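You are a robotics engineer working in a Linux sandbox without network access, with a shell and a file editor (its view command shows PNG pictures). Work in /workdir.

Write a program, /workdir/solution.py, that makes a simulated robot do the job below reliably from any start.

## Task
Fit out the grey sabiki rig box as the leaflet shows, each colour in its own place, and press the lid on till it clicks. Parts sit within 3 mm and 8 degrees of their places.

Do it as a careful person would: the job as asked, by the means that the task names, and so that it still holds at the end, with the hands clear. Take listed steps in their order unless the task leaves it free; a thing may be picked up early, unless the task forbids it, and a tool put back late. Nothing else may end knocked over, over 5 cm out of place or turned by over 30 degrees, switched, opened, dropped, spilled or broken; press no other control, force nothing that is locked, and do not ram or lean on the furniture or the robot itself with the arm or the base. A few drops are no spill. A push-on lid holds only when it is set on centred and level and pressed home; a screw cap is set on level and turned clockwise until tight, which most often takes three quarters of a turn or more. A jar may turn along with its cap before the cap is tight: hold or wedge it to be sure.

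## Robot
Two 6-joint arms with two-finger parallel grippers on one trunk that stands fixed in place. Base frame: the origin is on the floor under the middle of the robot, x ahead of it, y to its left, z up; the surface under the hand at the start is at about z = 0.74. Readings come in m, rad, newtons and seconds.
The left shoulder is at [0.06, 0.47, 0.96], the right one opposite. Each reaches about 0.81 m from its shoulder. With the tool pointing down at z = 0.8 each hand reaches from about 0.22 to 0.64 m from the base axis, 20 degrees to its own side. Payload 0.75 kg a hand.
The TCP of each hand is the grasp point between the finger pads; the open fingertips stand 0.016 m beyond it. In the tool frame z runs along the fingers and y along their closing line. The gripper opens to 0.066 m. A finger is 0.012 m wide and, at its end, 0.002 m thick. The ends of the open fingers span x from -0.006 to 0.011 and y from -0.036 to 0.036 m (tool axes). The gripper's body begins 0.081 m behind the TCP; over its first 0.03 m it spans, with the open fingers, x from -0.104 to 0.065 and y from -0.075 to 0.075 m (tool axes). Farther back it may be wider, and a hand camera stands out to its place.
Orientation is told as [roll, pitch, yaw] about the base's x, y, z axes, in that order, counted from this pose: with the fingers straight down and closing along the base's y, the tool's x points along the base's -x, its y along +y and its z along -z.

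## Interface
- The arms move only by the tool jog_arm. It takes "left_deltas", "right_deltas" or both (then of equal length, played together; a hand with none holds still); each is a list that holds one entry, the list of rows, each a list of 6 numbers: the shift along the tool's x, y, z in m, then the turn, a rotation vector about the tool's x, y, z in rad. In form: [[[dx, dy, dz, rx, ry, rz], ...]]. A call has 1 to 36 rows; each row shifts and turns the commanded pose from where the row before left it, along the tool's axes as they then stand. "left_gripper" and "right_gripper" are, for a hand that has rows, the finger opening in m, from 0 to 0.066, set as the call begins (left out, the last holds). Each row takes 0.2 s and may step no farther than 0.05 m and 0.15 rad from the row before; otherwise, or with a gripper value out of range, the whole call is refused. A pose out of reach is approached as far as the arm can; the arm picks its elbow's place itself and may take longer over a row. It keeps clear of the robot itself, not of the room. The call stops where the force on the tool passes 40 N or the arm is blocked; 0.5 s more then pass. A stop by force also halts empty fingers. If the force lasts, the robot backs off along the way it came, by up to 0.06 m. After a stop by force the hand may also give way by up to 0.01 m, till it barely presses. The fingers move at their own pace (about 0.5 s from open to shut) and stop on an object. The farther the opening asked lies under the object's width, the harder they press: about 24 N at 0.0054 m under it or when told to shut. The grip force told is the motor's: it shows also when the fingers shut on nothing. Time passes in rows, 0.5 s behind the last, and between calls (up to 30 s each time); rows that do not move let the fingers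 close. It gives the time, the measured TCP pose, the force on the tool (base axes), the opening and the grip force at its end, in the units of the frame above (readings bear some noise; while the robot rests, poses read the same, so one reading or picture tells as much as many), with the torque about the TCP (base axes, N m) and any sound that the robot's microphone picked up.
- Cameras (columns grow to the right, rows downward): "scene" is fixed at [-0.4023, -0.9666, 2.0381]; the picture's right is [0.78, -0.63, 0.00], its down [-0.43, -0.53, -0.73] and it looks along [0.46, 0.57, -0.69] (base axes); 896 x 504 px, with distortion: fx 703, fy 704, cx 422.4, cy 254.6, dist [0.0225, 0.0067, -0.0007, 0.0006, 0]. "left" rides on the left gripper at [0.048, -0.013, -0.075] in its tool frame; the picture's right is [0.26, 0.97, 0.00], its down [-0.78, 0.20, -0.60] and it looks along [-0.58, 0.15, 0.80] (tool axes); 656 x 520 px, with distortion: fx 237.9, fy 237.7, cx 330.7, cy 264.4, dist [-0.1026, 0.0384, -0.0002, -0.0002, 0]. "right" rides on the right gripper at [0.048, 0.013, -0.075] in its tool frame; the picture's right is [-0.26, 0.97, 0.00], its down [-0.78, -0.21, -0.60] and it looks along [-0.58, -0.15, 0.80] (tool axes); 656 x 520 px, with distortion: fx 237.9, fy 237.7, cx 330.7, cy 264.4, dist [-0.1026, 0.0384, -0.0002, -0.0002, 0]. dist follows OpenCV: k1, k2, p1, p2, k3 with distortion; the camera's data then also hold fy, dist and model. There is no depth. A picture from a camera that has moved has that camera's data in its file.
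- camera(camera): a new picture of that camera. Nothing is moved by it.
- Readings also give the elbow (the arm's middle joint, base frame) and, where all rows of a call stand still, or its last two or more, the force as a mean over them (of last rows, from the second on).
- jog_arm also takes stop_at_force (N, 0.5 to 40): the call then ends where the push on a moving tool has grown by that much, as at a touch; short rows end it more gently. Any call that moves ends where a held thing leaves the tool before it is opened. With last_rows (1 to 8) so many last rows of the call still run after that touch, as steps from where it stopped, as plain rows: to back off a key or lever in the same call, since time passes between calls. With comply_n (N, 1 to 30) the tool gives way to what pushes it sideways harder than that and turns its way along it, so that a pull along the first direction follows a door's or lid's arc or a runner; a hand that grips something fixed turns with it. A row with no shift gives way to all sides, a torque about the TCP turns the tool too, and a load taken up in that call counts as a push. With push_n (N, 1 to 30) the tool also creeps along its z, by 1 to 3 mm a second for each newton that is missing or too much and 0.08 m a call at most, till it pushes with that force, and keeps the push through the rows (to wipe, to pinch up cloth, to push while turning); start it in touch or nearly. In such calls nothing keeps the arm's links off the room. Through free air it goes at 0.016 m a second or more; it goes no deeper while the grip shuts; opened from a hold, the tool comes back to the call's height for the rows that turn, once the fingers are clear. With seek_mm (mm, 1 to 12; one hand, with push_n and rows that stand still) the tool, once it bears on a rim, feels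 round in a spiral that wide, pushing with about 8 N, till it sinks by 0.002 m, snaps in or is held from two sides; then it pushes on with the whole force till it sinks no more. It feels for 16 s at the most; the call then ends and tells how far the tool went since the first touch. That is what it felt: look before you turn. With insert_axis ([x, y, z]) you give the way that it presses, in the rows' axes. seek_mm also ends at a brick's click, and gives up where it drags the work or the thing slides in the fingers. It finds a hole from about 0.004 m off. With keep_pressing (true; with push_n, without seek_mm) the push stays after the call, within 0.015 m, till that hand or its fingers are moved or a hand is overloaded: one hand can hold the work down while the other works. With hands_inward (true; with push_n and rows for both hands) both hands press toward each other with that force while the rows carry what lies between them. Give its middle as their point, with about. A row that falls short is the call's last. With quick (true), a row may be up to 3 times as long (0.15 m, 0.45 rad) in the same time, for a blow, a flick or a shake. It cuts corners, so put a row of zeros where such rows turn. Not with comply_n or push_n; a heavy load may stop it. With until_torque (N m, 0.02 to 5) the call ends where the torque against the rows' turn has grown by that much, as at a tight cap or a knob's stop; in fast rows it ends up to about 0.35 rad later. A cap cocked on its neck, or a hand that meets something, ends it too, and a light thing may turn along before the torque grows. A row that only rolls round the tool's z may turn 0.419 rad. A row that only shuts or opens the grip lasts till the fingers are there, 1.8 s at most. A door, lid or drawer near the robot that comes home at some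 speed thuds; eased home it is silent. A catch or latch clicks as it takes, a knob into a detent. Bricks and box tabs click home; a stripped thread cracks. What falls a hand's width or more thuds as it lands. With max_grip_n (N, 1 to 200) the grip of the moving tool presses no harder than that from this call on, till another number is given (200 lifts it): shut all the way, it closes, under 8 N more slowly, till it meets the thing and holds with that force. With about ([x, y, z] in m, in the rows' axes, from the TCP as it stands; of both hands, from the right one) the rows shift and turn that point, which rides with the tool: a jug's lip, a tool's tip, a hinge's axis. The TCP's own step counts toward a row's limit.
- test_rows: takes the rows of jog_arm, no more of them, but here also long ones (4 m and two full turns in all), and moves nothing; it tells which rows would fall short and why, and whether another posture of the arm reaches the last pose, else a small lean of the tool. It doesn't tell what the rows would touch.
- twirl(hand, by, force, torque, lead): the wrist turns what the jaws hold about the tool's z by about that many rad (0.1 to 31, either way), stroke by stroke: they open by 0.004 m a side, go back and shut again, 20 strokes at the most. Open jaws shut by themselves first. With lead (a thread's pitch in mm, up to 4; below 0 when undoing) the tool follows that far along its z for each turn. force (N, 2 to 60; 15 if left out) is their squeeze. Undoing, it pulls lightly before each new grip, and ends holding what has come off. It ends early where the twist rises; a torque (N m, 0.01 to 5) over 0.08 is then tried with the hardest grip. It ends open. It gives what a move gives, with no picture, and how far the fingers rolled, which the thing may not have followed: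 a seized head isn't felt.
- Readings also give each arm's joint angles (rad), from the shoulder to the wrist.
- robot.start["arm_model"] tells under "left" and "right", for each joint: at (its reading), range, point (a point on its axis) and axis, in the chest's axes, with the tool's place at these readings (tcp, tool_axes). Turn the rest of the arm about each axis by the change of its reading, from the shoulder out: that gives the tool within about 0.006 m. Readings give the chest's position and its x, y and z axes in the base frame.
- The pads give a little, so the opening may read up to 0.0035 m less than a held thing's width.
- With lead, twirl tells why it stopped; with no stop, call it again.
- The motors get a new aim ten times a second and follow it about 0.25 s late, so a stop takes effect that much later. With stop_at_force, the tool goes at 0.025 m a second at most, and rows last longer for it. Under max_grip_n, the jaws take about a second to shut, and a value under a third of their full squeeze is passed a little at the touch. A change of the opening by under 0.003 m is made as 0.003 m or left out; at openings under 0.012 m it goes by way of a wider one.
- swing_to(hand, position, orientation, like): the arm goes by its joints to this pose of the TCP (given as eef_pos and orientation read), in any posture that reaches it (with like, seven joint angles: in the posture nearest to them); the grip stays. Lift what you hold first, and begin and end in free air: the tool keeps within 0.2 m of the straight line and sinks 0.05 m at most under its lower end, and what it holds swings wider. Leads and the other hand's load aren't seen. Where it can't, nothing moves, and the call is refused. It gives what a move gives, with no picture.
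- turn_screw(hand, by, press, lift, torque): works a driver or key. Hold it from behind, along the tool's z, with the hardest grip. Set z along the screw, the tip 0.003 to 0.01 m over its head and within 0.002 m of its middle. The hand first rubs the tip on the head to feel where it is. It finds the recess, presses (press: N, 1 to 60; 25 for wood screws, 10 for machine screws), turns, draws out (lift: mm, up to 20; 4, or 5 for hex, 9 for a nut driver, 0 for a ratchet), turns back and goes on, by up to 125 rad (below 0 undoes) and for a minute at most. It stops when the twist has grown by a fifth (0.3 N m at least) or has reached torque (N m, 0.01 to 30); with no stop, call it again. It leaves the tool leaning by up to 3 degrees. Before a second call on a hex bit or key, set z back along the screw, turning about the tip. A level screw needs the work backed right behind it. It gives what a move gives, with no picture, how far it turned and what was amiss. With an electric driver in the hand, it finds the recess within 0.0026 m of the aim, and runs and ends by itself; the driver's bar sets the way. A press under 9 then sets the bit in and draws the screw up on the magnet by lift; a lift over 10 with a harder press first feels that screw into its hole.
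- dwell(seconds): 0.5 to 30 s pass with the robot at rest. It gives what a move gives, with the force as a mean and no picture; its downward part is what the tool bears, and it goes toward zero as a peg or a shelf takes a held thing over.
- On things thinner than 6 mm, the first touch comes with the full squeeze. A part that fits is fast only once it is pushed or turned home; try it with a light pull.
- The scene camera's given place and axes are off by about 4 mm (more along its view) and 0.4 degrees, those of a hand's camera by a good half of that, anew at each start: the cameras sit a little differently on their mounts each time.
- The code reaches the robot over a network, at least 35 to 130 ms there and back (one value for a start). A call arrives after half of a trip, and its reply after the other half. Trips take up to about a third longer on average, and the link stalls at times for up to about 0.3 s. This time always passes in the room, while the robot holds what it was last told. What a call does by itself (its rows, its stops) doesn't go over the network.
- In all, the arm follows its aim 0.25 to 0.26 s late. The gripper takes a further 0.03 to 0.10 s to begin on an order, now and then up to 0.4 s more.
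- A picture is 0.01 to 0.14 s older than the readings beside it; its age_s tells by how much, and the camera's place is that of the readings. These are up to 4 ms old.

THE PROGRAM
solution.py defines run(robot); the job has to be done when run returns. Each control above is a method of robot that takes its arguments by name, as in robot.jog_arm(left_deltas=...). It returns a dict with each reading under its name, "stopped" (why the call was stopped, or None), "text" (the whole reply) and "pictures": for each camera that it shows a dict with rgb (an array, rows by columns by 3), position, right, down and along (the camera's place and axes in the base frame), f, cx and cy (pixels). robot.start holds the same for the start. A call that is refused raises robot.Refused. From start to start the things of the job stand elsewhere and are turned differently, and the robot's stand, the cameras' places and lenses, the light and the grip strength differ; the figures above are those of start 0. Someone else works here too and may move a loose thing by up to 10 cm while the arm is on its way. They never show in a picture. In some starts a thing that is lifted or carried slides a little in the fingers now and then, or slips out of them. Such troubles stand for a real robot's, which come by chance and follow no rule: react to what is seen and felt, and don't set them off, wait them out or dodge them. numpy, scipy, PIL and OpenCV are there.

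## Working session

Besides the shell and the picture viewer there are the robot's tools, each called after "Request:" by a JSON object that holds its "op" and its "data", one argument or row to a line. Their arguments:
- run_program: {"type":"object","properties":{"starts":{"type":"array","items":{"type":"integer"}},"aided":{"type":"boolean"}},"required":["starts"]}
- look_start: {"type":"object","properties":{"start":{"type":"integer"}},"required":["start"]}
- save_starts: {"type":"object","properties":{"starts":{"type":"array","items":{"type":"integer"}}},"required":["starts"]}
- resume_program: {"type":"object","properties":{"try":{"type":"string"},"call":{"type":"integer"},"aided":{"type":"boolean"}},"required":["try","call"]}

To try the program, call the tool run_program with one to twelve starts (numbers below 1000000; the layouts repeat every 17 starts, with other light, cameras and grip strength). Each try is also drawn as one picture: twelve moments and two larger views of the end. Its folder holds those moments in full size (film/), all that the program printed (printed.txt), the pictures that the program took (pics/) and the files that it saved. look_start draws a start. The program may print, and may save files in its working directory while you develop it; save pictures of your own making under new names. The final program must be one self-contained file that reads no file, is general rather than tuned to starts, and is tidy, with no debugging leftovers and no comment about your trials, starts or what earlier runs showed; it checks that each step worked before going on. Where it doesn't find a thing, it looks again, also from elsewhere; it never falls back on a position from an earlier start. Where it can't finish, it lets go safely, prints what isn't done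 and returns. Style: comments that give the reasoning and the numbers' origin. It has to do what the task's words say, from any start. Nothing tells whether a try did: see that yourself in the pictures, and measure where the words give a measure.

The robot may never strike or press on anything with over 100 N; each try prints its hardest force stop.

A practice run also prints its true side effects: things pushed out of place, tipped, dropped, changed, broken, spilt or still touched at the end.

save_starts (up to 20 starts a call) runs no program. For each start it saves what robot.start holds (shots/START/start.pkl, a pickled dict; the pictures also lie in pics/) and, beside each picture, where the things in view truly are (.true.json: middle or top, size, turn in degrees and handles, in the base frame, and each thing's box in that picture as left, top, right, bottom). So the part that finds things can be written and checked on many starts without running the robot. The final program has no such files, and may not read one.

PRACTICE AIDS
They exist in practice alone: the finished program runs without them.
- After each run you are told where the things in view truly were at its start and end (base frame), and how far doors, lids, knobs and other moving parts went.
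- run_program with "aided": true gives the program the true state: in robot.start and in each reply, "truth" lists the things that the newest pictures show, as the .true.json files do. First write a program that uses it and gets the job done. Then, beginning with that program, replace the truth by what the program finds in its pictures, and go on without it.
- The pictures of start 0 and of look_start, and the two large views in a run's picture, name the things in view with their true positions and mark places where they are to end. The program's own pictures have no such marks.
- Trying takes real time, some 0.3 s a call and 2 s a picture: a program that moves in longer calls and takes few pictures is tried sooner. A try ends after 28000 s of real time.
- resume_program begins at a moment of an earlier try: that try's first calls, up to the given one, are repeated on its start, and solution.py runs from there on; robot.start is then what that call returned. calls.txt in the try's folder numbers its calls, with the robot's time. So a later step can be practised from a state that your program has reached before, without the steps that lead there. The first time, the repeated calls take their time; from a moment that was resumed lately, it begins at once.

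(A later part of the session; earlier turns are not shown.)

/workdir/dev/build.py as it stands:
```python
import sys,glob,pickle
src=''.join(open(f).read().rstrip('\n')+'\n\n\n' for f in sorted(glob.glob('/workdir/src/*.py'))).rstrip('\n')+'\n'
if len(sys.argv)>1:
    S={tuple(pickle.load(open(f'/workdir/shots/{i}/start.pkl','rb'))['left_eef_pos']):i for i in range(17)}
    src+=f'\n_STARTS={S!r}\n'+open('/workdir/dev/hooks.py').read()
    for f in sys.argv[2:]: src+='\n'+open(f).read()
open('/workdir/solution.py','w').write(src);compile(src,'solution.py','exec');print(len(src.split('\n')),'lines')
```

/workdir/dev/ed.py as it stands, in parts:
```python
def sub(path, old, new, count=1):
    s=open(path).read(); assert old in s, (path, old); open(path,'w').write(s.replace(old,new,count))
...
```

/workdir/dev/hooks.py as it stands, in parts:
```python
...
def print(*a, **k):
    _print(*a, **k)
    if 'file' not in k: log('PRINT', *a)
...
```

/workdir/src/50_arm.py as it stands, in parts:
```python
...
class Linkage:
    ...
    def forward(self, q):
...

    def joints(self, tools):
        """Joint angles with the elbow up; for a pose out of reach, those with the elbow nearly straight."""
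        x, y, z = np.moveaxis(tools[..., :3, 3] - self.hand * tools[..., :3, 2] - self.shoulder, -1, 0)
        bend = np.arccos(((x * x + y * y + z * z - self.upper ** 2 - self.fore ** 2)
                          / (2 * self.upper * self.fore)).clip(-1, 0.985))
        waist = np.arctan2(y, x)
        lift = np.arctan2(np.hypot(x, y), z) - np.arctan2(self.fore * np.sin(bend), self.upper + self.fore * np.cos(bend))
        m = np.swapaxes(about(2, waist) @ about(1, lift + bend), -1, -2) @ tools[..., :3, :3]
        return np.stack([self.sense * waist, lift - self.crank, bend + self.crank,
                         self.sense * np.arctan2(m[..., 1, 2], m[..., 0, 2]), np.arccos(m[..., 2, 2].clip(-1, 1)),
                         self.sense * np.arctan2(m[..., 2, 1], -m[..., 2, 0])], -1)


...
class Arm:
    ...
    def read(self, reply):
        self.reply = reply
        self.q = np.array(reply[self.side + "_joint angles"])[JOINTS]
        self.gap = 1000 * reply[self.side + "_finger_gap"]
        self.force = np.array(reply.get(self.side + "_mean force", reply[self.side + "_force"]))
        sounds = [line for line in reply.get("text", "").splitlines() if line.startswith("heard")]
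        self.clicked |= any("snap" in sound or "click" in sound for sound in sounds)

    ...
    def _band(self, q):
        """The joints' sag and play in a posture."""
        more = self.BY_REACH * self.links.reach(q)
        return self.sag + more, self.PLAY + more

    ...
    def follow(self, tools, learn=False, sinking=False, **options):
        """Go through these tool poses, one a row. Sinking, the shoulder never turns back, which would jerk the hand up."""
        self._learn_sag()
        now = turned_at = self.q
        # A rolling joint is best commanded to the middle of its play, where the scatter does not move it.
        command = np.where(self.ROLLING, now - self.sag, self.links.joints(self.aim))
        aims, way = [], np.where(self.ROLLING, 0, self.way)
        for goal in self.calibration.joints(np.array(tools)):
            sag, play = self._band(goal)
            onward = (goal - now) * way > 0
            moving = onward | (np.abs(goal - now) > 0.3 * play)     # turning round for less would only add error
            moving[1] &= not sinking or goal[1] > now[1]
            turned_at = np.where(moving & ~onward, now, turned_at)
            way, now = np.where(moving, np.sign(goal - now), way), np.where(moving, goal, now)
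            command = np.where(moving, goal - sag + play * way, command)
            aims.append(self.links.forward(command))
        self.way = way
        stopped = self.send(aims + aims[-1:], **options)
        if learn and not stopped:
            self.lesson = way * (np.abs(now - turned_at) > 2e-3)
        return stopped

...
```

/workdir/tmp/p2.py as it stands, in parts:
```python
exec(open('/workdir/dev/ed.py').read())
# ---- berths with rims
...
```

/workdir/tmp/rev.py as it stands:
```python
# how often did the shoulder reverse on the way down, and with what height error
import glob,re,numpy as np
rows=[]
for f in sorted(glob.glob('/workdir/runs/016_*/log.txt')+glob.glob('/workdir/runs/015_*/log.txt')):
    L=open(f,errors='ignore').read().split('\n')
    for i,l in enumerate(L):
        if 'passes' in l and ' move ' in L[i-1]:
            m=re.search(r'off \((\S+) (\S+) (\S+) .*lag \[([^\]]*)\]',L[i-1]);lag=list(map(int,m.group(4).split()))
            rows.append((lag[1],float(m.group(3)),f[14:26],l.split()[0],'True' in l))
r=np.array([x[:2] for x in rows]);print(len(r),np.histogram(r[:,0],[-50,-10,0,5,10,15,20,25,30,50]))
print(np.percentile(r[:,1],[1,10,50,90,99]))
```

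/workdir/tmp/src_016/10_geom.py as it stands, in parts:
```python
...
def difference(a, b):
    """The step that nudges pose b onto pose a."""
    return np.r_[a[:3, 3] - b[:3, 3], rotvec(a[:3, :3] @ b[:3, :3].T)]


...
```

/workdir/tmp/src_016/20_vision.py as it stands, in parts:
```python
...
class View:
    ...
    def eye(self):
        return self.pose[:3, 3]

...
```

```bash
cd /workdir && cat >> tmp/rev.py <<'E'
rv=[x for x in rows if x[0]>=25]
print(np.percentile([x[1] for x in rv],[0,10,50,90,100]), sum(not x[4] for x in rv))
print([x for x in rv if not x[4] or x[1]>3][:30])
E
python3 tmp/rev.py
```

```text
1137 (array([ 24,  56, 197, 435, 262,  52,   4,   3,  97]), array([-50, -10,   0,   5,  10,  15,  20,  25,  30,  50]))
[-5.164 -2.7    0.     3.94  14.128]
[-8.5   1.36  4.3   7.54 14.4 ] 57
[(42, 4.1, '015_start110', '48', True), (40, 3.9, '015_start117', '49', True), (50, 4.2, '015_start117', '81', False), (38, 6.2, '015_start117', '91', False), (35, 9.3, '015_start117', '101', False), (50, 14.4, '015_start117', '111', False), (45, 3.3, '015_start117', '154', True), (36, 5.7, '015_start117', '164', False), (35, 7.1, '015_start15/', '48', False), (45, 4.4, '015_start15/', '58', True), (49, 3.4, '015_start15/', '91', True), (43, 4.9, '015_start15/', '92', True), (26, 4.7, '015_start15/', '124', False), (46, 6.6, '015_start15/', '164', False), (42, 3.6, '015_start15/', '175', True), (37, 5.2, '016_start111', '42', False), (35, 5.6, '016_start111', '121', False), (38, 6.3, '016_start111', '129', False), (48, 7.7, '016_start111', '139', False), (38, 9.1, '016_start111', '146', False), (43, 4.4, '016_start111', '152', False), (44, 9.3, '016_start111', '162', False), (40, 10.3, '016_start111', '172', False), (50, 4.8, '016_start111', '178', False), (46, 6.3, '016_start111',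 '200', False), (41, 8.0, '016_start111', '210', False), (42, 6.0, '016_start111', '221', False), (44, 4.6, '016_start111', '242', False), (38, 4.3, '016_start111', '252', False), (50, 4.9, '016_start111', '258', False)]
```

```bash
cd /workdir && cat dev/ed.py && cat > tmp/p3.py <<'E'
exec(open('/workdir/dev/ed.py').read())
sub(A,'''    def joints(self, tools):
        """Joint angles with the elbow up;''','''    def stand_in(self, q):
        """The turns of the joints, the shoulder's being 1, that move a thing in the fingers the least."""
        slopes = np.array([difference(self.forward(q + 1e-5 * e), self.forward(q)) for e in np.eye(6)]).T
        slopes[3:] *= 50        # mm from the pads to a part's far end
        return np.insert(np.linalg.lstsq(np.delete(slopes, 1, 1), -slopes[:, 1], rcond=None)[0], 1, 1)

    def joints(self, tools):
        """Joint angles with the elbow up;''')
sub(A,'''        """Go through these tool poses, one a row. Sinking, the shoulder never turns back, which would jerk the hand up."""
''','''        """Go through these tool poses, one a row. Returns why the arm stopped short, or None.

        Turning the shoulder back jerks the hand up by some 5 mm. So in sinking, the other joints stand in for it.
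        """
''')
sub(A,'''            sag, play = self._band(goal)
            onward''','''            if sinking and way[1] >= 0 and goal[1] < now[1]:
                goal = goal + (now[1] - goal[1]) * self.links.stand_in(now)
            sag, play = self._band(goal)
            onward''')
sub(A,'''            moving[1] &= not sinking or goal[1] > now[1]
''','')
E
python3 tmp/p3.py && python3 dev/build.py dev && (timeout 560 python3 dev/fake.py 15) 2>&1 | tail -3; grep -a "PRINT\|review\|Trace\|FAKE" tmp/fake/log.txt | cut -c1-120| tail -30;  grep -a -B1 "passes" tmp/fake/log.txt | grep -a move | sed -n 8,30p | cut -c1-150
```

```text
def sub(path, old, new, count=1):
    s=open(path).read(); assert old in s, (path, old); open(path,'w').write(s.replace(old,new,count))
def between(path, a, b, new):
    s=open(path).read(); i=s.index(a); j=s.index(b,i) if b else len(s); open(path,'w').write(s[:i]+new+s[j:])
G,V,K,P,A,L,F,B,W=['/workdir/src/'+n+'.py' for n in('10_geom','20_vision','30_kit','40_parts','50_arm','60_plan','70_find','80_bench','85_work')];H='/workdir/dev/hooks.py'
2304 lines
Not done: the lid's click
  28   52.4 FAKE released sinker rack (-2.3 -0.1 0.5 | 0.2 0.2 0.0)
  40   77.6 FAKE released 16 mm sinker (0.3 -0.6 -0.7 | -0.2 -0.3 -0.2)
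  52  102.2 FAKE released 14 mm sinker (0.3 -1.4 -1.7 | 0.0 0.1 -0.0)
  64  127.2 FAKE released 12 mm sinker (-0.2 -1.0 -1.1 | -0.4 -0.5 -0.3)
  76  151.4 FAKE released 10 mm sinker (0.2 0.4 -1.7 | -0.1 -0.6 0.1)
  95  193.2 FAKE released long divider (0.2 1.4 -1.1 | -0.6 1.2 0.6)
 110  228.8 FAKE released short divider (-1.7 0.4 -1.7 | 0.1 -0.6 -0.2)
 130  275.2 FAKE released short divider (-3.8 -2.5 -1.5 | -8.5 7.5 -0.2)
 144  308.6 FAKE released snap carton (-1.1 -0.3 -2.5 | -0.6 0.3 0.1)
 158  347.0 FAKE released pink bead tube (-0.5 -0.1 -1.6 | -0.4 -0.6 0.4)
 173  389.4 FAKE released green bead tube (0.0 -0.1 -0.4 | 0.1 -0.4 0.1)
 186  419.8 FAKE released purple winder (-0.4 29.5 -0.2 | -0.1 -0.4 0.0)
 202  458.8 FAKE released purple winder (0.6 0.3 -0.6 | 0.3 0.2 -0.1)
 216  493.0 FAKE released blue winder (-0.1 0.4 -0.7 | -0.1 0.3 0.2)
 229  522.8 FAKE released teal winder (-0.1 -0.0 0.3 | 0.2 0.0 -0.1)
 241  547.4 FAKE released green winder (-0.2 0.5 -0.6 | 0.1 0.4 -0.2)
 253  571.0 FAKE released yellow winder (0.3 -0.4 -1.0 | -0.0 0.4 -0.1)
 266  599.8 FAKE released orange winder (0.3 0.3 -0.5 | -0.1 -0.1 -0.1)
 278  622.2 FAKE released red winder (-0.0 -0.0 -0.2 | 0.2 0.2 0.1)
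 287  635.0    review S0.80 S0.79 S0.71 S0.74 S0.75 S0.84 S0.81 S0.67 S0.75 S0.77 S0.76 S0.72 S0.75 S0.79 S0.79 S0.79 S0
 296  660.0 FAKE released lid (-0.2 0.6 -0.2 | 0.0 0.0 0.0)
 318  708.2 PRINT Not done: the lid's click
  63  124.8     move  l at [-31.5  67.7  70.4] off (0.4 0.8 0.1 | -0.0 -0.1 0.0) lag [-1  1 11  0  0  2] sag [-1  4 13 -1  0  0] F [0, 0, 0] gap 10.8
  64  127.2     move  l at [-32.5  66.1  51.2] off (-0.6 -0.9 -1.1 | 0.1 0.1 -0.0) lag [-2  7  3 -1  5 -1] sag [-1  4 13 -1  0  0] F [0, 0, 0] gap 10.
  75  149.0     move  l at [-31.7  87.9  70.4] off (0.0 -0.7 0.2 | 0.0 0.1 -0.0) lag [ 2  7  0 -3  8  4] sag [-1  4 13  0  0  0] F [0, 0, 0] gap 8.8
  76  151.4     move  l at [-31.1  89.3  51.5] off (0.6 0.7 -0.7 | -0.0 0.0 0.1) lag [-1  5  7  0  2  0] sag [-1  4 13  0  0  0] F [0, 0, 0] gap 8.8
  91  185.0     move  r at [-11.3 -63.   60.6] off (-0.4 -0.3 -1.2 | -0.1 0.1 0.0) lag [-2 -1 16 -2 -3 -3] sag [ 0  1 14  1 -3 -4] F [0, 0, 0] gap 1.8
  92  187.2     move  r at [-11.7 -60.1  61.3] off (-0.9 -0.5 0.0 | 0.0 -0.1 0.0) lag [-2  4 14  3  2 -1] sag [ 0  1 14  1 -3 -4] F [0, 0, 0] gap 1.8
  93  190.2     move  r at [-12.  -60.3  52.4] off (-1.2 -0.7 -1.3 | -0.1 0.1 0.0) lag [ 0 -4 21 -2 -4 -3] sag [ 0  1 14  1 -3 -4] F [0, 0, 0] gap 1.8
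  94  192.0     move  r at [-10.  -61.3  38.2] off (0.9 1.1 -4.5 | -0.6 1.3 0.5) lag [ 2 10 -6 -3  4  4] sag [ 0  1 14  1 -3 -4] F [0, 0, 0] gap 1.8
  95  193.2     move  r at [ -9.3 -61.9  40.2] off (1.6 1.0 -0.0 | -0.5 1.1 0.6) lag [ 1 10  9 -3  0 -1] sag [ 0  1 14  1 -3 -4] F [0, 0, 0] gap 1.8
 108  224.4     move  l at [-34.6   6.4  57. ] off (0.9 0.5 0.6 | 0.0 0.0 -0.0) lag [ 0  8 -2  4  8 -5] sag [-1  6  9 -1  1  1] F [0, 0, 0] gap 1.8
 109  226.8     move  l at [-38.4   6.8  47.9] off (0.7 0.8 -0.0 | 0.1 0.1 -0.0) lag [-5  8  3  3  5 -4] sag [-1  6  9 -1  1  1] F [0, 0, 0] gap 1.8
 110  228.8     move  l at [-39.1   6.3  40.3] off (0.0 0.3 -0.1 | 0.0 -0.0 -0.0) lag [-3  5  5  2  3 -2] sag [-1  6  9 -1  1  1] F [0, 0, 0] gap 1.8
 128  270.8     move  r at [-39.6 -70.7  52.6] off (-0.7 0.0 -1.9 | -0.4 0.4 -0.2) lag [-1  5  5  3  2 -5] sag [ 0  4  8  0 -1 -3] F [0, 0, 0] gap 1.8
 129  273.2     move  r at [-42.1 -71.6  46.7] off (0.2 -0.1 -1.8 | -1.0 0.8 -0.5) lag [-2 10 -2  4  5 -7] sag [ 0  4  8  0 -1 -3] F [0, 0, 0] gap 1.8
 130  275.2     move  r at [-42.2 -71.8  39.6] off (0.2 -0.3 -1.4 | -0.9 0.7 -0.6) lag [ 0 10  5  3  1 -3] sag [ 0  4  8  0 -1 -3] F [0, 0, 0] gap 1.8
 142  304.4     move  r at [-30.3 -96.3  68.2] off (0.4 0.6 0.5 | 0.1 -0.1 0.0) lag [ 0 46 -3 -3  3  0] sag [ 0  2 11  0 -3 -3] F [0, 0, 0] gap 27.6
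 143  306.6     move  r at [-32.7 -98.2  59.7] off (-0.6 -0.3 0.5 | -0.0 -0.0 0.1) lag [ 0 38 12 -3 -2 -3] sag [ 0  2 11  0 -3 -3] F [0, 0, 0] gap 27.
 144  308.6     move  r at [-32.7 -98.   50.4] off (-0.6 -0.0 -1.3 | -0.0 0.1 0.1) lag [ 0  1  9 -2 -1 -2] sag [ 0  2 11  0 -3 -3] F [0, 0, 0] gap 27.
 157  345.6     move  l at [-33.5 -42.2  59.4] off (0.2 -0.6 0.2 | -0.0 -0.0 -0.1) lag [-1  7  2 -4  5  3] sag [-1  4 15  0 -1  0] F [0, 0, 0] gap 21.
 158  347.0     move  l at [-34.3 -41.5  52.1] off (-0.6 0.1 -0.7 | 0.0 0.0 0.0) lag [-1  4 12 -3  0  4] sag [-1  4 15  0 -1  0] F [0, 0, 0] gap 21.4
 172  388.0     move  l at [-32.3  -8.3  58.1] off (-0.8 -0.8 -0.8 | -0.0 0.0 -0.1) lag [-3  6  7 -3  2  3] sag [-2  5 12  0  1  0] F [0, 0, 0] gap 21
 173  389.4     move  l at [-31.9  -7.6  51.8] off (-0.4 -0.1 -0.5 | 0.0 0.1 -0.0) lag [ 0  5  6 -3  5  3] sag [-2  5 12  0  1  0] F [0, 0, 0] gap 21.
 185  418.0     move  l at [  5.  -60.   63.1] off (-0.4 0.2 -0.8 | 0.1 0.0 -0.1) lag [-2  6  5  3  4 -3] sag [-2  7  7  0  2 -1] F [0, 0, 0] gap 13.8
```

Request:
{"op": "run_program", "data": {
  "starts": [136,137,139,140,141,143,144,146,148,150,151,152]
}}

```text
start 136: the program ran to its end; ended at 965 s after 385 calls; force stops 0; side effects: none; picture: runs/017_start136/film.png
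truly, at the start (base frame, m): sinker rack middle [0.323, 0.031, 0.773], turned 87.0 degrees; thinnest pencil sinker middle [0.325, 0.19, 0.783], turned -90.0 degrees; thin pencil sinker middle [0.325, 0.27, 0.783], turned -90.0 degrees; thick pencil sinker middle [0.325, 0.15, 0.783], turned -90.0 degrees; thickest pencil sinker middle [0.325, 0.23, 0.783], turned -90.0 degrees; long divider middle [0.56, -0.29, 0.774], turned -90.0 degrees; short divider middle [0.34, -0.06, 0.775], turned -90.0 degrees; short divider middle [0.34, -0.105, 0.775], turned -90.0 degrees; green bead tube middle [0.562, -0.157, 0.781], turned 79.0 degrees; pink bead tube middle [0.343, -0.268, 0.781], turned -171.0 degrees; snap carton middle [0.64, -0.294, 0.754], turned 102.0 degrees; red rig winder middle [0.465, 0.179, 0.784], turned 0.0 degrees; orange rig winder middle [0.465, 0.281, 0.784], turned 0.0 degrees; yellow rig winder middle [0.465, 0.111, 0.784], turned 0.0 degrees; green rig winder middle [0.465, 0.247, 0.784], turned 0.0 degrees; teal rig winder middle [0.465, 0.315, 0.784], turned 0.0 degrees
truly, at the end (base frame, m): sinker rack middle [0.448, 0.018, 0.777], turned -90.0 degrees; thinnest pencil sinker middle [0.448, 0.052, 0.792], turned -73.0 degrees; thin pencil sinker middle [0.448, 0.03, 0.792], turned -76.0 degrees; thick pencil sinker middle [0.448, 0.008, 0.792], turned -82.0 degrees; thickest pencil sinker middle [0.448, -0.014, 0.792], turned -89.0 degrees; long divider middle [0.468, -0.04, 0.778], turned -90.0 degrees; short divider middle [0.448, -0.034, 0.779], turned -90.0 degrees; short divider middle [0.448, -0.111, 0.779], turned -90.0 degrees; green bead tube middle [0.448, -0.056, 0.785], turned 106.0 degrees; pink bead tube middle [0.448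, -0.089, 0.785], turned -147.0 degrees; snap carton middle [0.448, -0.13, 0.786], turned 89.0 degrees; red rig winder middle [0.498, 0.05, 0.789], turned 0.0 degrees; orange rig winder middle [0.499, 0.02, 0.789], turned -1.0 degrees; yellow rig winder middle [0.499, -0.01, 0.789], turned -1.0 degrees; green rig winder middle [0.499, -0.04, 0.789], turned 0.0 degrees; teal rig winder middle [0.497, -0.069, 0.788], turned -1.0 degrees
lid: the pose is out of reach
The box is fitted out and shut.

start 137: the program ran to its end; ended at 668 s after 278 calls; force stops 0; side effects: none; picture: runs/017_start137/film.png
truly, at the start (base frame, m): sinker rack middle [0.34, 0.135, 0.773], turned -90.0 degrees; thinnest pencil sinker middle [0.325, 0.29, 0.783], turned -90.0 degrees; thin pencil sinker middle [0.325, 0.37, 0.783], turned -90.0 degrees; thick pencil sinker middle [0.325, 0.25, 0.783], turned -90.0 degrees; thickest pencil sinker middle [0.325, 0.33, 0.783], turned -90.0 degrees; long divider middle [0.56, -0.19, 0.774], turned -90.0 degrees; short divider middle [0.34, 0.04, 0.775], turned -90.0 degrees; short divider middle [0.34, -0.005, 0.775], turned -90.0 degrees; green bead tube middle [0.318, -0.162, 0.781], turned -38.0 degrees; pink bead tube middle [0.372, -0.164, 0.781], turned -87.0 degrees; snap carton middle [0.567, -0.044, 0.782], turned -113.0 degrees; red rig winder middle [0.465, 0.279, 0.784], turned 0.0 degrees; orange rig winder middle [0.465, 0.381, 0.784], turned 0.0 degrees; yellow rig winder middle [0.465, 0.211, 0.784], turned 0.0 degrees; green rig winder middle [0.465, 0.347, 0.784], turned 0.0 degrees; teal rig winder middle [0.465, 0.415, 0.784], turned 0.0 degrees
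truly, at the end (base frame, m): sinker rack middle [0.448, 0.119, 0.777], turned -90.0 degrees; thinnest pencil sinker middle [0.448, 0.154, 0.792], turned -91.0 degrees; thin pencil sinker middle [0.448, 0.132, 0.792], turned -90.0 degrees; thick pencil sinker middle [0.448, 0.109, 0.792], turned -90.0 degrees; thickest pencil sinker middle [0.448, 0.087, 0.792], turned -90.0 degrees; long divider middle [0.469, 0.061, 0.778], turned -90.0 degrees; short divider middle [0.448, 0.066, 0.779], turned -90.0 degrees; short divider middle [0.448, -0.01, 0.779], turned -90.0 degrees; green bead tube middle [0.449, 0.045, 0.785], turned 157.0 degrees; pink bead tube middle [0.449, 0.012, 0.785], turned 152.0 degrees; snap carton middle [0.449, -0.029, 0.786], turned -90.0 degrees; red rig winder middle [0.498, 0.151, 0.789], turned -2.0 degrees; orange rig winder middle [0.499, 0.121, 0.789], turned -180.0 degrees; yellow rig winder middle [0.499, 0.091, 0.789], turned -1.0 degrees; green rig winder middle [0.499, 0.061, 0.789], turned -1.0 degrees; teal rig winder middle [0.498, 0.03, 0.789], turned -1.0 degrees
The box is fitted out and shut.

start 139: the program ran to its end; ended at 328 s after 120 calls; force stops 0; side effects: none; picture: runs/017_start139/film.png
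truly, at the start (base frame, m): sinker rack middle [0.318, 0.052, 0.773], turned 171.0 degrees; thinnest pencil sinker middle [0.325, 0.24, 0.783], turned -90.0 degrees; thin pencil sinker middle [0.325, 0.32, 0.783], turned -90.0 degrees; thick pencil sinker middle [0.325, 0.2, 0.783], turned -90.0 degrees; thickest pencil sinker middle [0.325, 0.28, 0.783], turned -90.0 degrees; long divider middle [0.56, -0.24, 0.774], turned -90.0 degrees; short divider middle [0.34, -0.01, 0.775], turned -90.0 degrees; short divider middle [0.34, -0.055, 0.775], turned -90.0 degrees; green bead tube middle [0.615, -0.215, 0.751], turned 71.0 degrees; pink bead tube middle [0.388, -0.086, 0.781], turned 53.0 degrees; snap carton middle [0.33, -0.114, 0.782], turned -69.0 degrees; red rig winder middle [0.465, 0.229, 0.784], turned 0.0 degrees; orange rig winder middle [0.465, 0.331, 0.784], turned 0.0 degrees; yellow rig winder middle [0.465, 0.161, 0.784], turned 0.0 degrees; green rig winder middle [0.465, 0.297, 0.784], turned 0.0 degrees; teal rig winder middle [0.465, 0.365, 0.784], turned 0.0 degrees
truly, at the end (base frame, m): sinker rack middle [0.448, 0.068, 0.777], turned -90.0 degrees; thin pencil sinker middle [0.413, 0.148, 0.78], turned -92.0 degrees; thick pencil sinker middle [0.448, 0.059, 0.792], turned -89.0 degrees; thickest pencil sinker middle [0.447, 0.037, 0.792], turned -90.0 degrees; long divider middle [0.56, -0.24, 0.774], turned -90.0 degrees; short divider middle [0.34, -0.01, 0.775], turned -90.0 degrees; short divider middle [0.34, -0.055, 0.775], turned -90.0 degrees; green bead tube middle [0.615, -0.215, 0.751], turned 71.0 degrees; pink bead tube middle [0.388, -0.086, 0.781], turned 53.0 degrees; snap carton middle [0.33, -0.114, 0.782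], turned -69.0 degrees; red rig winder middle [0.465, 0.229, 0.784], turned 0.0 degrees; orange rig winder middle [0.465, 0.331, 0.784], turned 0.0 degrees; yellow rig winder middle [0.465, 0.161, 0.784], turned 0.0 degrees; green rig winder middle [0.465, 0.297, 0.784], turned 0.0 degrees; teal rig winder middle [0.465, 0.365, 0.784], turned 0.0 degrees; blue rig winder middle [0.465, 0.195, 0.784], turned 0.0 degrees
12 mm sinker: it slipped out of the fingers
12 mm sinker: the fingers have no room around it
12 mm sinker: the fingers have no room around it
12 mm sinker: the fingers have no room around it
12 mm sinker: the fingers have no room around it
Not done: 12 mm sinker, 10 mm sinker, long divider, short divider, short divider, snap carton, pink bead tube, green bead tube, purple winder, blue winder, teal winder, green winder, yellow winder, orange winder, red winder, lid

start 140: the program ran to its end; ended at 847 s after 339 calls; force stops 0; side effects: none; picture: runs/017_start140/film.png
truly, at the start (base frame, m): sinker rack middle [0.327, 0.063, 0.773], turned -177.0 degrees; thinnest pencil sinker middle [0.325, 0.24, 0.783], turned -90.0 degrees; thin pencil sinker middle [0.325, 0.32, 0.783], turned -90.0 degrees; thick pencil sinker middle [0.325, 0.2, 0.783], turned -90.0 degrees; thickest pencil sinker middle [0.325, 0.28, 0.783], turned -90.0 degrees; long divider middle [0.56, -0.24, 0.774], turned -90.0 degrees; short divider middle [0.34, -0.01, 0.775], turned -90.0 degrees; short divider middle [0.34, -0.055, 0.775], turned -90.0 degrees; green bead tube middle [0.611, -0.258, 0.763], turned -140.0 degrees; pink bead tube middle [0.61, -0.077, 0.751], turned -72.0 degrees; snap carton middle [0.316, -0.241, 0.782],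 turned -24.0 degrees; red rig winder middle [0.465, 0.229, 0.784], turned 0.0 degrees; orange rig winder middle [0.465, 0.331, 0.784], turned 0.0 degrees; yellow rig winder middle [0.465, 0.161, 0.784], turned 0.0 degrees; green rig winder middle [0.465, 0.297, 0.784], turned 0.0 degrees; teal rig winder middle [0.465, 0.365, 0.784], turned 0.0 degrees
truly, at the end (base frame, m): sinker rack middle [0.447, 0.069, 0.777], turned -90.0 degrees; thinnest pencil sinker middle [0.447, 0.104, 0.792], turned -93.0 degrees; thin pencil sinker middle [0.447, 0.082, 0.792], turned -93.0 degrees; thick pencil sinker middle [0.447, 0.059, 0.792], turned -91.0 degrees; thickest pencil sinker middle [0.447, 0.037, 0.792], turned -89.0 degrees; long divider middle [0.468, 0.011, 0.778], turned -90.0 degrees; short divider middle [0.447, 0.016, 0.779], turned -90.0 degrees; short divider middle [0.448, -0.06, 0.779], turned -90.0 degrees; green bead tube middle [0.448, -0.004, 0.785], turned -91.0 degrees; pink bead tube middle [0.448, -0.037, 0.785], turned -35.0 degrees; snap carton middle [0.448, -0.079, 0.786], turned -90.0 degrees; red rig winder middle [0.498, 0.101, 0.789], turned 0.0 degrees; orange rig winder middle [0.498, 0.071, 0.789], turned -1.0 degrees; yellow rig winder middle [0.499, 0.041, 0.789], turned -1.0 degrees; green rig winder middle [0.498, 0.011, 0.789], turned -1.0 degrees; teal rig winder middle [0.5, -0.019, 0.789], turned 0.0 degrees
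The box is fitted out and shut.

start 141: the program ran to its end; ended at 797 s after 319 calls; force stops 0; side effects: none; picture: runs/017_start141/film.png
truly, at the start (base frame, m): sinker rack middle [0.34, 0.085, 0.773], turned -90.0 degrees; thinnest pencil sinker middle [0.325, 0.24, 0.783], turned -90.0 degrees; thin pencil sinker middle [0.325, 0.32, 0.783], turned -90.0 degrees; thick pencil sinker middle [0.325, 0.2, 0.783], turned -90.0 degrees; thickest pencil sinker middle [0.325, 0.28, 0.783], turned -90.0 degrees; long divider middle [0.56, -0.24, 0.774], turned -90.0 degrees; short divider middle [0.34, -0.01, 0.775], turned -90.0 degrees; short divider middle [0.34, -0.055, 0.775], turned -90.0 degrees; green bead tube middle [0.58, -0.009, 0.781], turned -176.0 degrees; pink bead tube middle [0.392, -0.046, 0.781], turned -4.0 degrees; snap carton middle [0.353, -0.179, 0.782], turned -116.0 degrees; red rig winder middle [0.465, 0.229, 0.784], turned 0.0 degrees; orange rig winder middle [0.465, 0.331, 0.784], turned 0.0 degrees; yellow rig winder middle [0.465, 0.161, 0.784], turned 0.0 degrees; green rig winder middle [0.465, 0.297, 0.784], turned 0.0 degrees; teal rig winder middle [0.465, 0.365, 0.784], turned 0.0 degrees
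truly, at the end (base frame, m): sinker rack middle [0.448, 0.068, 0.777], turned -90.0 degrees; thinnest pencil sinker middle [0.448, 0.103, 0.792], turned -93.0 degrees; thin pencil sinker middle [0.448, 0.08, 0.792], turned -91.0 degrees; thick pencil sinker middle [0.448, 0.058, 0.792], turned -89.0 degrees; thickest pencil sinker middle [0.448, 0.036, 0.792], turned -92.0 degrees; long divider middle [0.469, 0.009, 0.778], turned -90.0 degrees; short divider middle [0.448, 0.015, 0.779], turned -90.0 degrees; short divider middle [0.449, -0.061, 0.779], turned -90.0 degrees; green bead tube middle [0.449, -0.006, 0.785], turned -137.0 degrees; pink bead tube middle [0.449, -0.039, 0.785], turned 14.0 degrees; snap carton middle [0.449, -0.08, 0.786], turned -90.0 degrees; red rig winder middle [0.498, 0.1, 0.789], turned -180.0 degrees; orange rig winder middle [0.499, 0.07, 0.789], turned -177.0 degrees; yellow rig winder middle [0.501, 0.04, 0.789], turned -175.0 degrees; green rig winder middle [0.499, 0.01, 0.789], turned -180.0 degrees; teal rig winder middle [0.501, -0.02, 0.788], turned 0.0 degrees
The box is fitted out and shut.

start 143: the program ran to its end; ended at 837 s after 329 calls; force stops 0; side effects: none; picture: runs/017_start143/film.png
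truly, at the start (base frame, m): sinker rack middle [0.388, 0.02, 0.773], turned 92.0 degrees; thinnest pencil sinker middle [0.325, 0.24, 0.783], turned -90.0 degrees; thin pencil sinker middle [0.325, 0.32, 0.783], turned -90.0 degrees; thick pencil sinker middle [0.325, 0.2, 0.783], turned -90.0 degrees; thickest pencil sinker middle [0.325, 0.28, 0.783], turned -90.0 degrees; long divider middle [0.56, -0.24, 0.774], turned -90.0 degrees; short divider middle [0.34, -0.01, 0.775], turned -90.0 degrees; short divider middle [0.34, -0.055, 0.775], turned -90.0 degrees; green bead tube middle [0.317, -0.097, 0.781], turned -87.0 degrees; pink bead tube middle [0.357, -0.115, 0.781], turned -143.0 degrees; snap carton middle [0.351, -0.248, 0.782], turned -155.0 degrees; red rig winder middle [0.465, 0.229, 0.784], turned 0.0 degrees; orange rig winder middle [0.465, 0.331, 0.784], turned 0.0 degrees; yellow rig winder middle [0.465, 0.161, 0.784], turned 0.0 degrees; green rig winder middle [0.465, 0.297, 0.784], turned 0.0 degrees; teal rig winder middle [0.465, 0.365, 0.784], turned 0.0 degrees
truly, at the end (base frame, m): sinker rack middle [0.447, 0.069, 0.777], turned -90.0 degrees; thinnest pencil sinker middle [0.447, 0.103, 0.792], turned -91.0 degrees; thin pencil sinker middle [0.447, 0.081, 0.792], turned -90.0 degrees; thick pencil sinker middle [0.447, 0.059, 0.792], turned -90.0 degrees; thickest pencil sinker middle [0.447, 0.037, 0.792], turned -90.0 degrees; long divider middle [0.468, 0.01, 0.778], turned -90.0 degrees; short divider middle [0.448, 0.016, 0.779], turned -90.0 degrees; short divider middle [0.447, -0.06, 0.779], turned -90.0 degrees; green bead tube middle [0.447, -0.006, 0.785], turned 109.0 degrees; pink bead tube middle [0.447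, -0.038, 0.785], turned -127.0 degrees; snap carton middle [0.447, -0.08, 0.786], turned -90.0 degrees; red rig winder middle [0.497, 0.101, 0.789], turned 180.0 degrees; orange rig winder middle [0.497, 0.07, 0.789], turned -180.0 degrees; yellow rig winder middle [0.498, 0.04, 0.789], turned -180.0 degrees; green rig winder middle [0.498, 0.011, 0.789], turned 180.0 degrees; teal rig winder middle [0.497, -0.019, 0.789], turned 0.0 degrees
The box is fitted out and shut.

start 144: the program ran to its end; ended at 712 s after 300 calls; force stops 0; side effects: none; picture: runs/017_start144/film.png
truly, at the start (base frame, m): sinker rack middle [0.34, 0.135, 0.773], turned -90.0 degrees; thinnest pencil sinker middle [0.325, 0.29, 0.783], turned -90.0 degrees; thin pencil sinker middle [0.325, 0.37, 0.783], turned -90.0 degrees; thick pencil sinker middle [0.325, 0.25, 0.783], turned -90.0 degrees; thickest pencil sinker middle [0.325, 0.33, 0.783], turned -90.0 degrees; long divider middle [0.56, -0.19, 0.774], turned -90.0 degrees; short divider middle [0.34, 0.04, 0.775], turned -90.0 degrees; short divider middle [0.34, -0.005, 0.775], turned -90.0 degrees; green bead tube middle [0.324, -0.128, 0.781], turned 10.0 degrees; pink bead tube middle [0.564, 0.101, 0.781], turned 34.0 degrees; snap carton middle [0.331, -0.083, 0.782], turned -105.0 degrees; red rig winder middle [0.465, 0.279, 0.784], turned 0.0 degrees; orange rig winder middle [0.465, 0.381, 0.784], turned 0.0 degrees; yellow rig winder middle [0.465, 0.211, 0.784], turned 0.0 degrees; green rig winder middle [0.465, 0.347, 0.784], turned 0.0 degrees; teal rig winder middle [0.465, 0.415, 0.784], turned 0.0 degrees
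truly, at the end (base frame, m): sinker rack middle [0.448, 0.118, 0.777], turned -90.0 degrees; thinnest pencil sinker middle [0.448, 0.153, 0.792], turned -90.0 degrees; thin pencil sinker middle [0.448, 0.131, 0.792], turned -89.0 degrees; thick pencil sinker middle [0.448, 0.109, 0.792], turned -88.0 degrees; thickest pencil sinker middle [0.449, 0.087, 0.792], turned -89.0 degrees; long divider middle [0.469, 0.061, 0.778], turned -90.0 degrees; short divider middle [0.449, 0.065, 0.779], turned -90.0 degrees; short divider middle [0.449, -0.011, 0.779], turned -90.0 degrees; green bead tube middle [0.449, 0.044, 0.785], turned -61.0 degrees; pink bead tube middle [0.449, 0.011, 0.785], turned 2.0 degrees; snap carton middle [0.449, -0.03, 0.786], turned 90.0 degrees; red rig winder middle [0.5, 0.15, 0.789], turned -180.0 degrees; orange rig winder middle [0.498, 0.12, 0.789], turned -180.0 degrees; yellow rig winder middle [0.5, 0.091, 0.789], turned 0.0 degrees; green rig winder middle [0.499, 0.061, 0.789], turned -180.0 degrees; teal rig winder middle [0.5, 0.03, 0.789], turned -180.0 degrees
The box is fitted out and shut.

start 146: the program ran to its end; ended at 723 s after 298 calls; force stops 0; side effects: none; picture: runs/017_start146/film.png
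truly, at the start (base frame, m): sinker rack middle [0.322, 0.134, 0.773], turned 46.0 degrees; thinnest pencil sinker middle [0.325, 0.29, 0.783], turned -90.0 degrees; thin pencil sinker middle [0.325, 0.37, 0.783], turned -90.0 degrees; thick pencil sinker middle [0.325, 0.25, 0.783], turned -90.0 degrees; thickest pencil sinker middle [0.325, 0.33, 0.783], turned -90.0 degrees; long divider middle [0.56, -0.19, 0.774], turned -90.0 degrees; short divider middle [0.34, 0.04, 0.775], turned -90.0 degrees; short divider middle [0.34, -0.005, 0.775], turned -90.0 degrees; green bead tube middle [0.602, -0.208, 0.763], turned 2.0 degrees; pink bead tube middle [0.395, 0.009, 0.781], turned 103.0 degrees; snap carton middle [0.343, -0.116, 0.782], turned 159.0 degrees; red rig winder middle [0.465, 0.279, 0.784], turned 0.0 degrees; orange rig winder middle [0.465, 0.381, 0.784], turned 0.0 degrees; yellow rig winder middle [0.465, 0.211, 0.784], turned 0.0 degrees; green rig winder middle [0.465, 0.347, 0.784], turned 0.0 degrees; teal rig winder middle [0.465, 0.415, 0.784], turned 0.0 degrees
truly, at the end (base frame, m): sinker rack middle [0.448, 0.117, 0.777], turned -90.0 degrees; thinnest pencil sinker middle [0.448, 0.152, 0.792], turned -92.0 degrees; thin pencil sinker middle [0.448, 0.13, 0.792], turned -90.0 degrees; thick pencil sinker middle [0.447, 0.108, 0.792], turned -90.0 degrees; thickest pencil sinker middle [0.447, 0.086, 0.792], turned -90.0 degrees; long divider middle [0.469, 0.06, 0.778], turned -90.0 degrees; short divider middle [0.448, 0.066, 0.779], turned -90.0 degrees; short divider middle [0.448, -0.01, 0.779], turned -90.0 degrees; green bead tube middle [0.449, 0.045, 0.785], turned -8.0 degrees; pink bead tube middle [0.448, 0.011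, 0.785], turned 114.0 degrees; snap carton middle [0.447, -0.03, 0.786], turned 90.0 degrees; red rig winder middle [0.499, 0.151, 0.789], turned -180.0 degrees; orange rig winder middle [0.497, 0.121, 0.788], turned -2.0 degrees; yellow rig winder middle [0.498, 0.09, 0.789], turned -179.0 degrees; green rig winder middle [0.497, 0.061, 0.788], turned -1.0 degrees; teal rig winder middle [0.498, 0.031, 0.789], turned -180.0 degrees
The box is fitted out and shut.

start 148: the program ran to its end; ended at 910 s after 381 calls; force stops 3, the hardest at 45 N; side effects: none; picture: runs/017_start148/film.png
truly, at the start (base frame, m): sinker rack middle [0.381, 0.059, 0.773], turned -68.0 degrees; thinnest pencil sinker middle [0.325, 0.24, 0.783], turned -90.0 degrees; thin pencil sinker middle [0.325, 0.32, 0.783], turned -90.0 degrees; thick pencil sinker middle [0.325, 0.2, 0.783], turned -90.0 degrees; thickest pencil sinker middle [0.325, 0.28, 0.783], turned -90.0 degrees; long divider middle [0.56, -0.24, 0.774], turned -90.0 degrees; short divider middle [0.34, -0.01, 0.775], turned -90.0 degrees; short divider middle [0.34, -0.055, 0.775], turned -90.0 degrees; green bead tube middle [0.353, -0.224, 0.781], turned 72.0 degrees; pink bead tube middle [0.372, -0.124, 0.781], turned -136.0 degrees; snap carton middle [0.567, -0.047, 0.782], turned -13.0 degrees; red rig winder middle [0.465, 0.229, 0.784], turned 0.0 degrees; orange rig winder middle [0.465, 0.331, 0.784], turned 0.0 degrees; yellow rig winder middle [0.465, 0.161, 0.784], turned 0.0 degrees; green rig winder middle [0.465, 0.297, 0.784], turned 0.0 degrees; teal rig winder middle [0.465, 0.365, 0.784], turned 0.0 degrees
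truly, at the end (base frame, m): sinker rack middle [0.448, 0.068, 0.777], turned -90.0 degrees; thinnest pencil sinker middle [0.448, 0.103, 0.792], turned -93.0 degrees; thin pencil sinker middle [0.448, 0.081, 0.792], turned -92.0 degrees; thick pencil sinker middle [0.448, 0.059, 0.792], turned -91.0 degrees; thickest pencil sinker middle [0.447, 0.037, 0.792], turned -92.0 degrees; long divider middle [0.468, 0.01, 0.778], turned -90.0 degrees; short divider middle [0.447, 0.016, 0.779], turned -90.0 degrees; short divider middle [0.447, -0.061, 0.779], turned -90.0 degrees; green bead tube middle [0.448, -0.006, 0.785], turned 73.0 degrees; pink bead tube middle [0.447, -0.039, 0.785], turned -123.0 degrees; snap carton middle [0.452, -0.079, 0.797], turned 90.0 degrees; red rig winder middle [0.498, 0.1, 0.788], turned -2.0 degrees; orange rig winder middle [0.499, 0.07, 0.789], turned -158.0 degrees; yellow rig winder middle [0.499, 0.04, 0.789], turned -1.0 degrees; green rig winder middle [0.499, 0.01, 0.789], turned 180.0 degrees; teal rig winder middle [0.499, -0.02, 0.789], turned 0.0 degrees
snap carton: the pose is out of reach
Not done: the lid's click

start 150: the program ran to its end; ended at 880 s after 345 calls; force stops 0; side effects: none; picture: runs/017_start150/film.png
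truly, at the start (base frame, m): sinker rack middle [0.34, 0.085, 0.773], turned -90.0 degrees; thinnest pencil sinker middle [0.325, 0.24, 0.783], turned -90.0 degrees; thin pencil sinker middle [0.325, 0.32, 0.783], turned -90.0 degrees; thick pencil sinker middle [0.325, 0.2, 0.783], turned -90.0 degrees; thickest pencil sinker middle [0.325, 0.28, 0.783], turned -90.0 degrees; long divider middle [0.56, -0.24, 0.774], turned -90.0 degrees; short divider middle [0.34, -0.01, 0.775], turned -90.0 degrees; short divider middle [0.34, -0.055, 0.775], turned -90.0 degrees; green bead tube middle [0.335, -0.133, 0.781], turned 31.0 degrees; pink bead tube middle [0.384, 0.087, 0.781], turned 61.0 degrees; snap carton middle [0.341, -0.087, 0.782], turned 94.0 degrees; red rig winder middle [0.465, 0.229, 0.784], turned 0.0 degrees; orange rig winder middle [0.465, 0.331, 0.784], turned 0.0 degrees; yellow rig winder middle [0.465, 0.161, 0.784], turned 0.0 degrees; green rig winder middle [0.465, 0.297, 0.784], turned 0.0 degrees; teal rig winder middle [0.465, 0.365, 0.784], turned 0.0 degrees
truly, at the end (base frame, m): sinker rack middle [0.449, 0.069, 0.777], turned -90.0 degrees; thinnest pencil sinker middle [0.449, 0.103, 0.792], turned -92.0 degrees; thin pencil sinker middle [0.449, 0.081, 0.792], turned -90.0 degrees; thick pencil sinker middle [0.449, 0.059, 0.792], turned -90.0 degrees; thickest pencil sinker middle [0.449, 0.038, 0.792], turned -90.0 degrees; long divider middle [0.469, 0.011, 0.778], turned -90.0 degrees; short divider middle [0.448, 0.016, 0.779], turned -90.0 degrees; short divider middle [0.448, -0.06, 0.779], turned -90.0 degrees; green bead tube middle [0.449, -0.005, 0.785], turned -118.0 degrees; pink bead tube middle [0.448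, -0.038, 0.785], turned 4.0 degrees; snap carton middle [0.448, -0.08, 0.786], turned -90.0 degrees; red rig winder middle [0.5, 0.101, 0.789], turned 180.0 degrees; orange rig winder middle [0.499, 0.071, 0.789], turned -180.0 degrees; yellow rig winder middle [0.5, 0.041, 0.788], turned -2.0 degrees; green rig winder middle [0.5, 0.011, 0.789], turned 180.0 degrees; teal rig winder middle [0.5, -0.019, 0.789], turned -1.0 degrees
snap carton: the pose is out of reach
The box is fitted out and shut.

start 151: the program ran to its end; ended at 393 s after 142 calls; force stops 0; side effects: rb thick on the floor; picture: runs/017_start151/film.png
truly, at the start (base frame, m): sinker rack middle [0.39, 0.135, 0.773], turned -90.0 degrees; thinnest pencil sinker middle [0.375, 0.29, 0.783], turned -90.0 degrees; thin pencil sinker middle [0.375, 0.37, 0.783], turned -90.0 degrees; thick pencil sinker middle [0.375, 0.25, 0.783], turned -90.0 degrees; thickest pencil sinker middle [0.375, 0.33, 0.783], turned -90.0 degrees; long divider middle [0.61, -0.19, 0.774], turned -90.0 degrees; short divider middle [0.39, 0.04, 0.775], turned -90.0 degrees; short divider middle [0.39, -0.005, 0.775], turned -90.0 degrees; green bead tube middle [0.419, -0.093, 0.781], turned -19.0 degrees; pink bead tube middle [0.447, 0.073, 0.781], turned 91.0 degrees; snap carton middle [0.418, -0.145, 0.782], turned -167.0 degrees; red rig winder middle [0.515, 0.279, 0.784], turned 0.0 degrees; orange rig winder middle [0.515, 0.381, 0.784], turned 0.0 degrees; yellow rig winder middle [0.515, 0.211, 0.784], turned 0.0 degrees; green rig winder middle [0.515, 0.347, 0.784], turned 0.0 degrees; teal rig winder middle [0.515, 0.415, 0.784], turned 0.0 degrees
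truly, at the end (base frame, m): sinker rack middle [0.498, 0.118, 0.777], turned -90.0 degrees; thinnest pencil sinker middle [0.375, 0.29, 0.783], turned -90.0 degrees; thin pencil sinker middle [0.375, 0.37, 0.783], turned -90.0 degrees; thickest pencil sinker middle [0.498, 0.087, 0.792], turned -90.0 degrees; long divider middle [0.61, -0.19, 0.774], turned -90.0 degrees; short divider middle [0.39, 0.04, 0.775], turned -90.0 degrees; short divider middle [0.39, -0.005, 0.775], turned -90.0 degrees; green bead tube middle [0.419, -0.093, 0.781], turned -19.0 degrees; pink bead tube middle [0.447, 0.073, 0.781], turned 91.0 degrees; snap carton middle [0.418, -0.145, 0.782], turned -167.0 degrees; red rig winder middle [0.515, 0.279, 0.785], turned 0.0 degrees; orange rig winder middle [0.515, 0.381, 0.785], turned 0.0 degrees; yellow rig winder middle [0.515, 0.211, 0.785], turned 0.0 degrees; green rig winder middle [0.515, 0.347, 0.785], turned 0.0 degrees; teal rig winder middle [0.515, 0.415, 0.785], turned 0.0 degrees; blue rig winder middle [0.515, 0.245, 0.785], turned 0.0 degrees
14 mm sinker: it slipped out of the fingers
14 mm sinker: the fingers have no room around it
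14 mm sinker: the fingers have no room around it
14 mm sinker: the fingers have no room around it
14 mm sinker: the fingers have no room around it
Not done: 14 mm sinker, 12 mm sinker, 10 mm sinker, long divider, short divider, short divider, snap carton, pink bead tube, green bead tube, purple winder, blue winder, teal winder, green winder, yellow winder, orange winder, red winder, lid

start 152: the program ran to its end; ended at 896 s after 364 calls; force stops 0; side effects: none; picture: runs/017_start152/film.png
truly, at the start (base frame, m): sinker rack middle [0.34, 0.085, 0.773], turned -90.0 degrees; thinnest pencil sinker middle [0.325, 0.24, 0.783], turned -90.0 degrees; thin pencil sinker middle [0.325, 0.32, 0.783], turned -90.0 degrees; thick pencil sinker middle [0.325, 0.2, 0.783], turned -90.0 degrees; thickest pencil sinker middle [0.325, 0.28, 0.783], turned -90.0 degrees; long divider middle [0.56, -0.24, 0.774], turned -90.0 degrees; short divider middle [0.34, -0.01, 0.775], turned -90.0 degrees; short divider middle [0.34, -0.055, 0.775], turned -90.0 degrees; green bead tube middle [0.616, -0.144, 0.751], turned 100.0 degrees; pink bead tube middle [0.358, -0.108, 0.781], turned 129.0 degrees; snap carton middle [0.356, -0.222, 0.782], turned -123.0 degrees; red rig winder middle [0.465, 0.229, 0.784], turned 0.0 degrees; orange rig winder middle [0.465, 0.331, 0.784], turned 0.0 degrees; yellow rig winder middle [0.465, 0.161, 0.784], turned 0.0 degrees; green rig winder middle [0.465, 0.297, 0.784], turned 0.0 degrees; teal rig winder middle [0.465, 0.365, 0.784], turned 0.0 degrees
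truly, at the end (base frame, m): sinker rack middle [0.447, 0.069, 0.777], turned -90.0 degrees; thinnest pencil sinker middle [0.447, 0.103, 0.792], turned -90.0 degrees; thin pencil sinker middle [0.447, 0.081, 0.792], turned -91.0 degrees; thick pencil sinker middle [0.447, 0.059, 0.792], turned -91.0 degrees; thickest pencil sinker middle [0.448, 0.037, 0.792], turned -89.0 degrees; long divider middle [0.468, 0.011, 0.778], turned -90.0 degrees; short divider middle [0.447, 0.016, 0.779], turned -90.0 degrees; short divider middle [0.448, -0.06, 0.779], turned -90.0 degrees; green bead tube middle [0.448, -0.006, 0.785], turned 107.0 degrees; pink bead tube middle [0.448, -0.038, 0.785], turned 149.0 degrees; snap carton middle [0.447, -0.079, 0.786], turned -90.0 degrees; red rig winder middle [0.499, 0.101, 0.789], turned -178.0 degrees; orange rig winder middle [0.499, 0.071, 0.789], turned -179.0 degrees; yellow rig winder middle [0.5, 0.041, 0.789], turned -180.0 degrees; green rig winder middle [0.499, 0.011, 0.789], turned -179.0 degrees; teal rig winder middle [0.501, -0.019, 0.789], turned 0.0 degrees
snap carton: it slipped out of the fingers
green bead tube: it does not go in as it is held
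The box is fitted out and shut.
```

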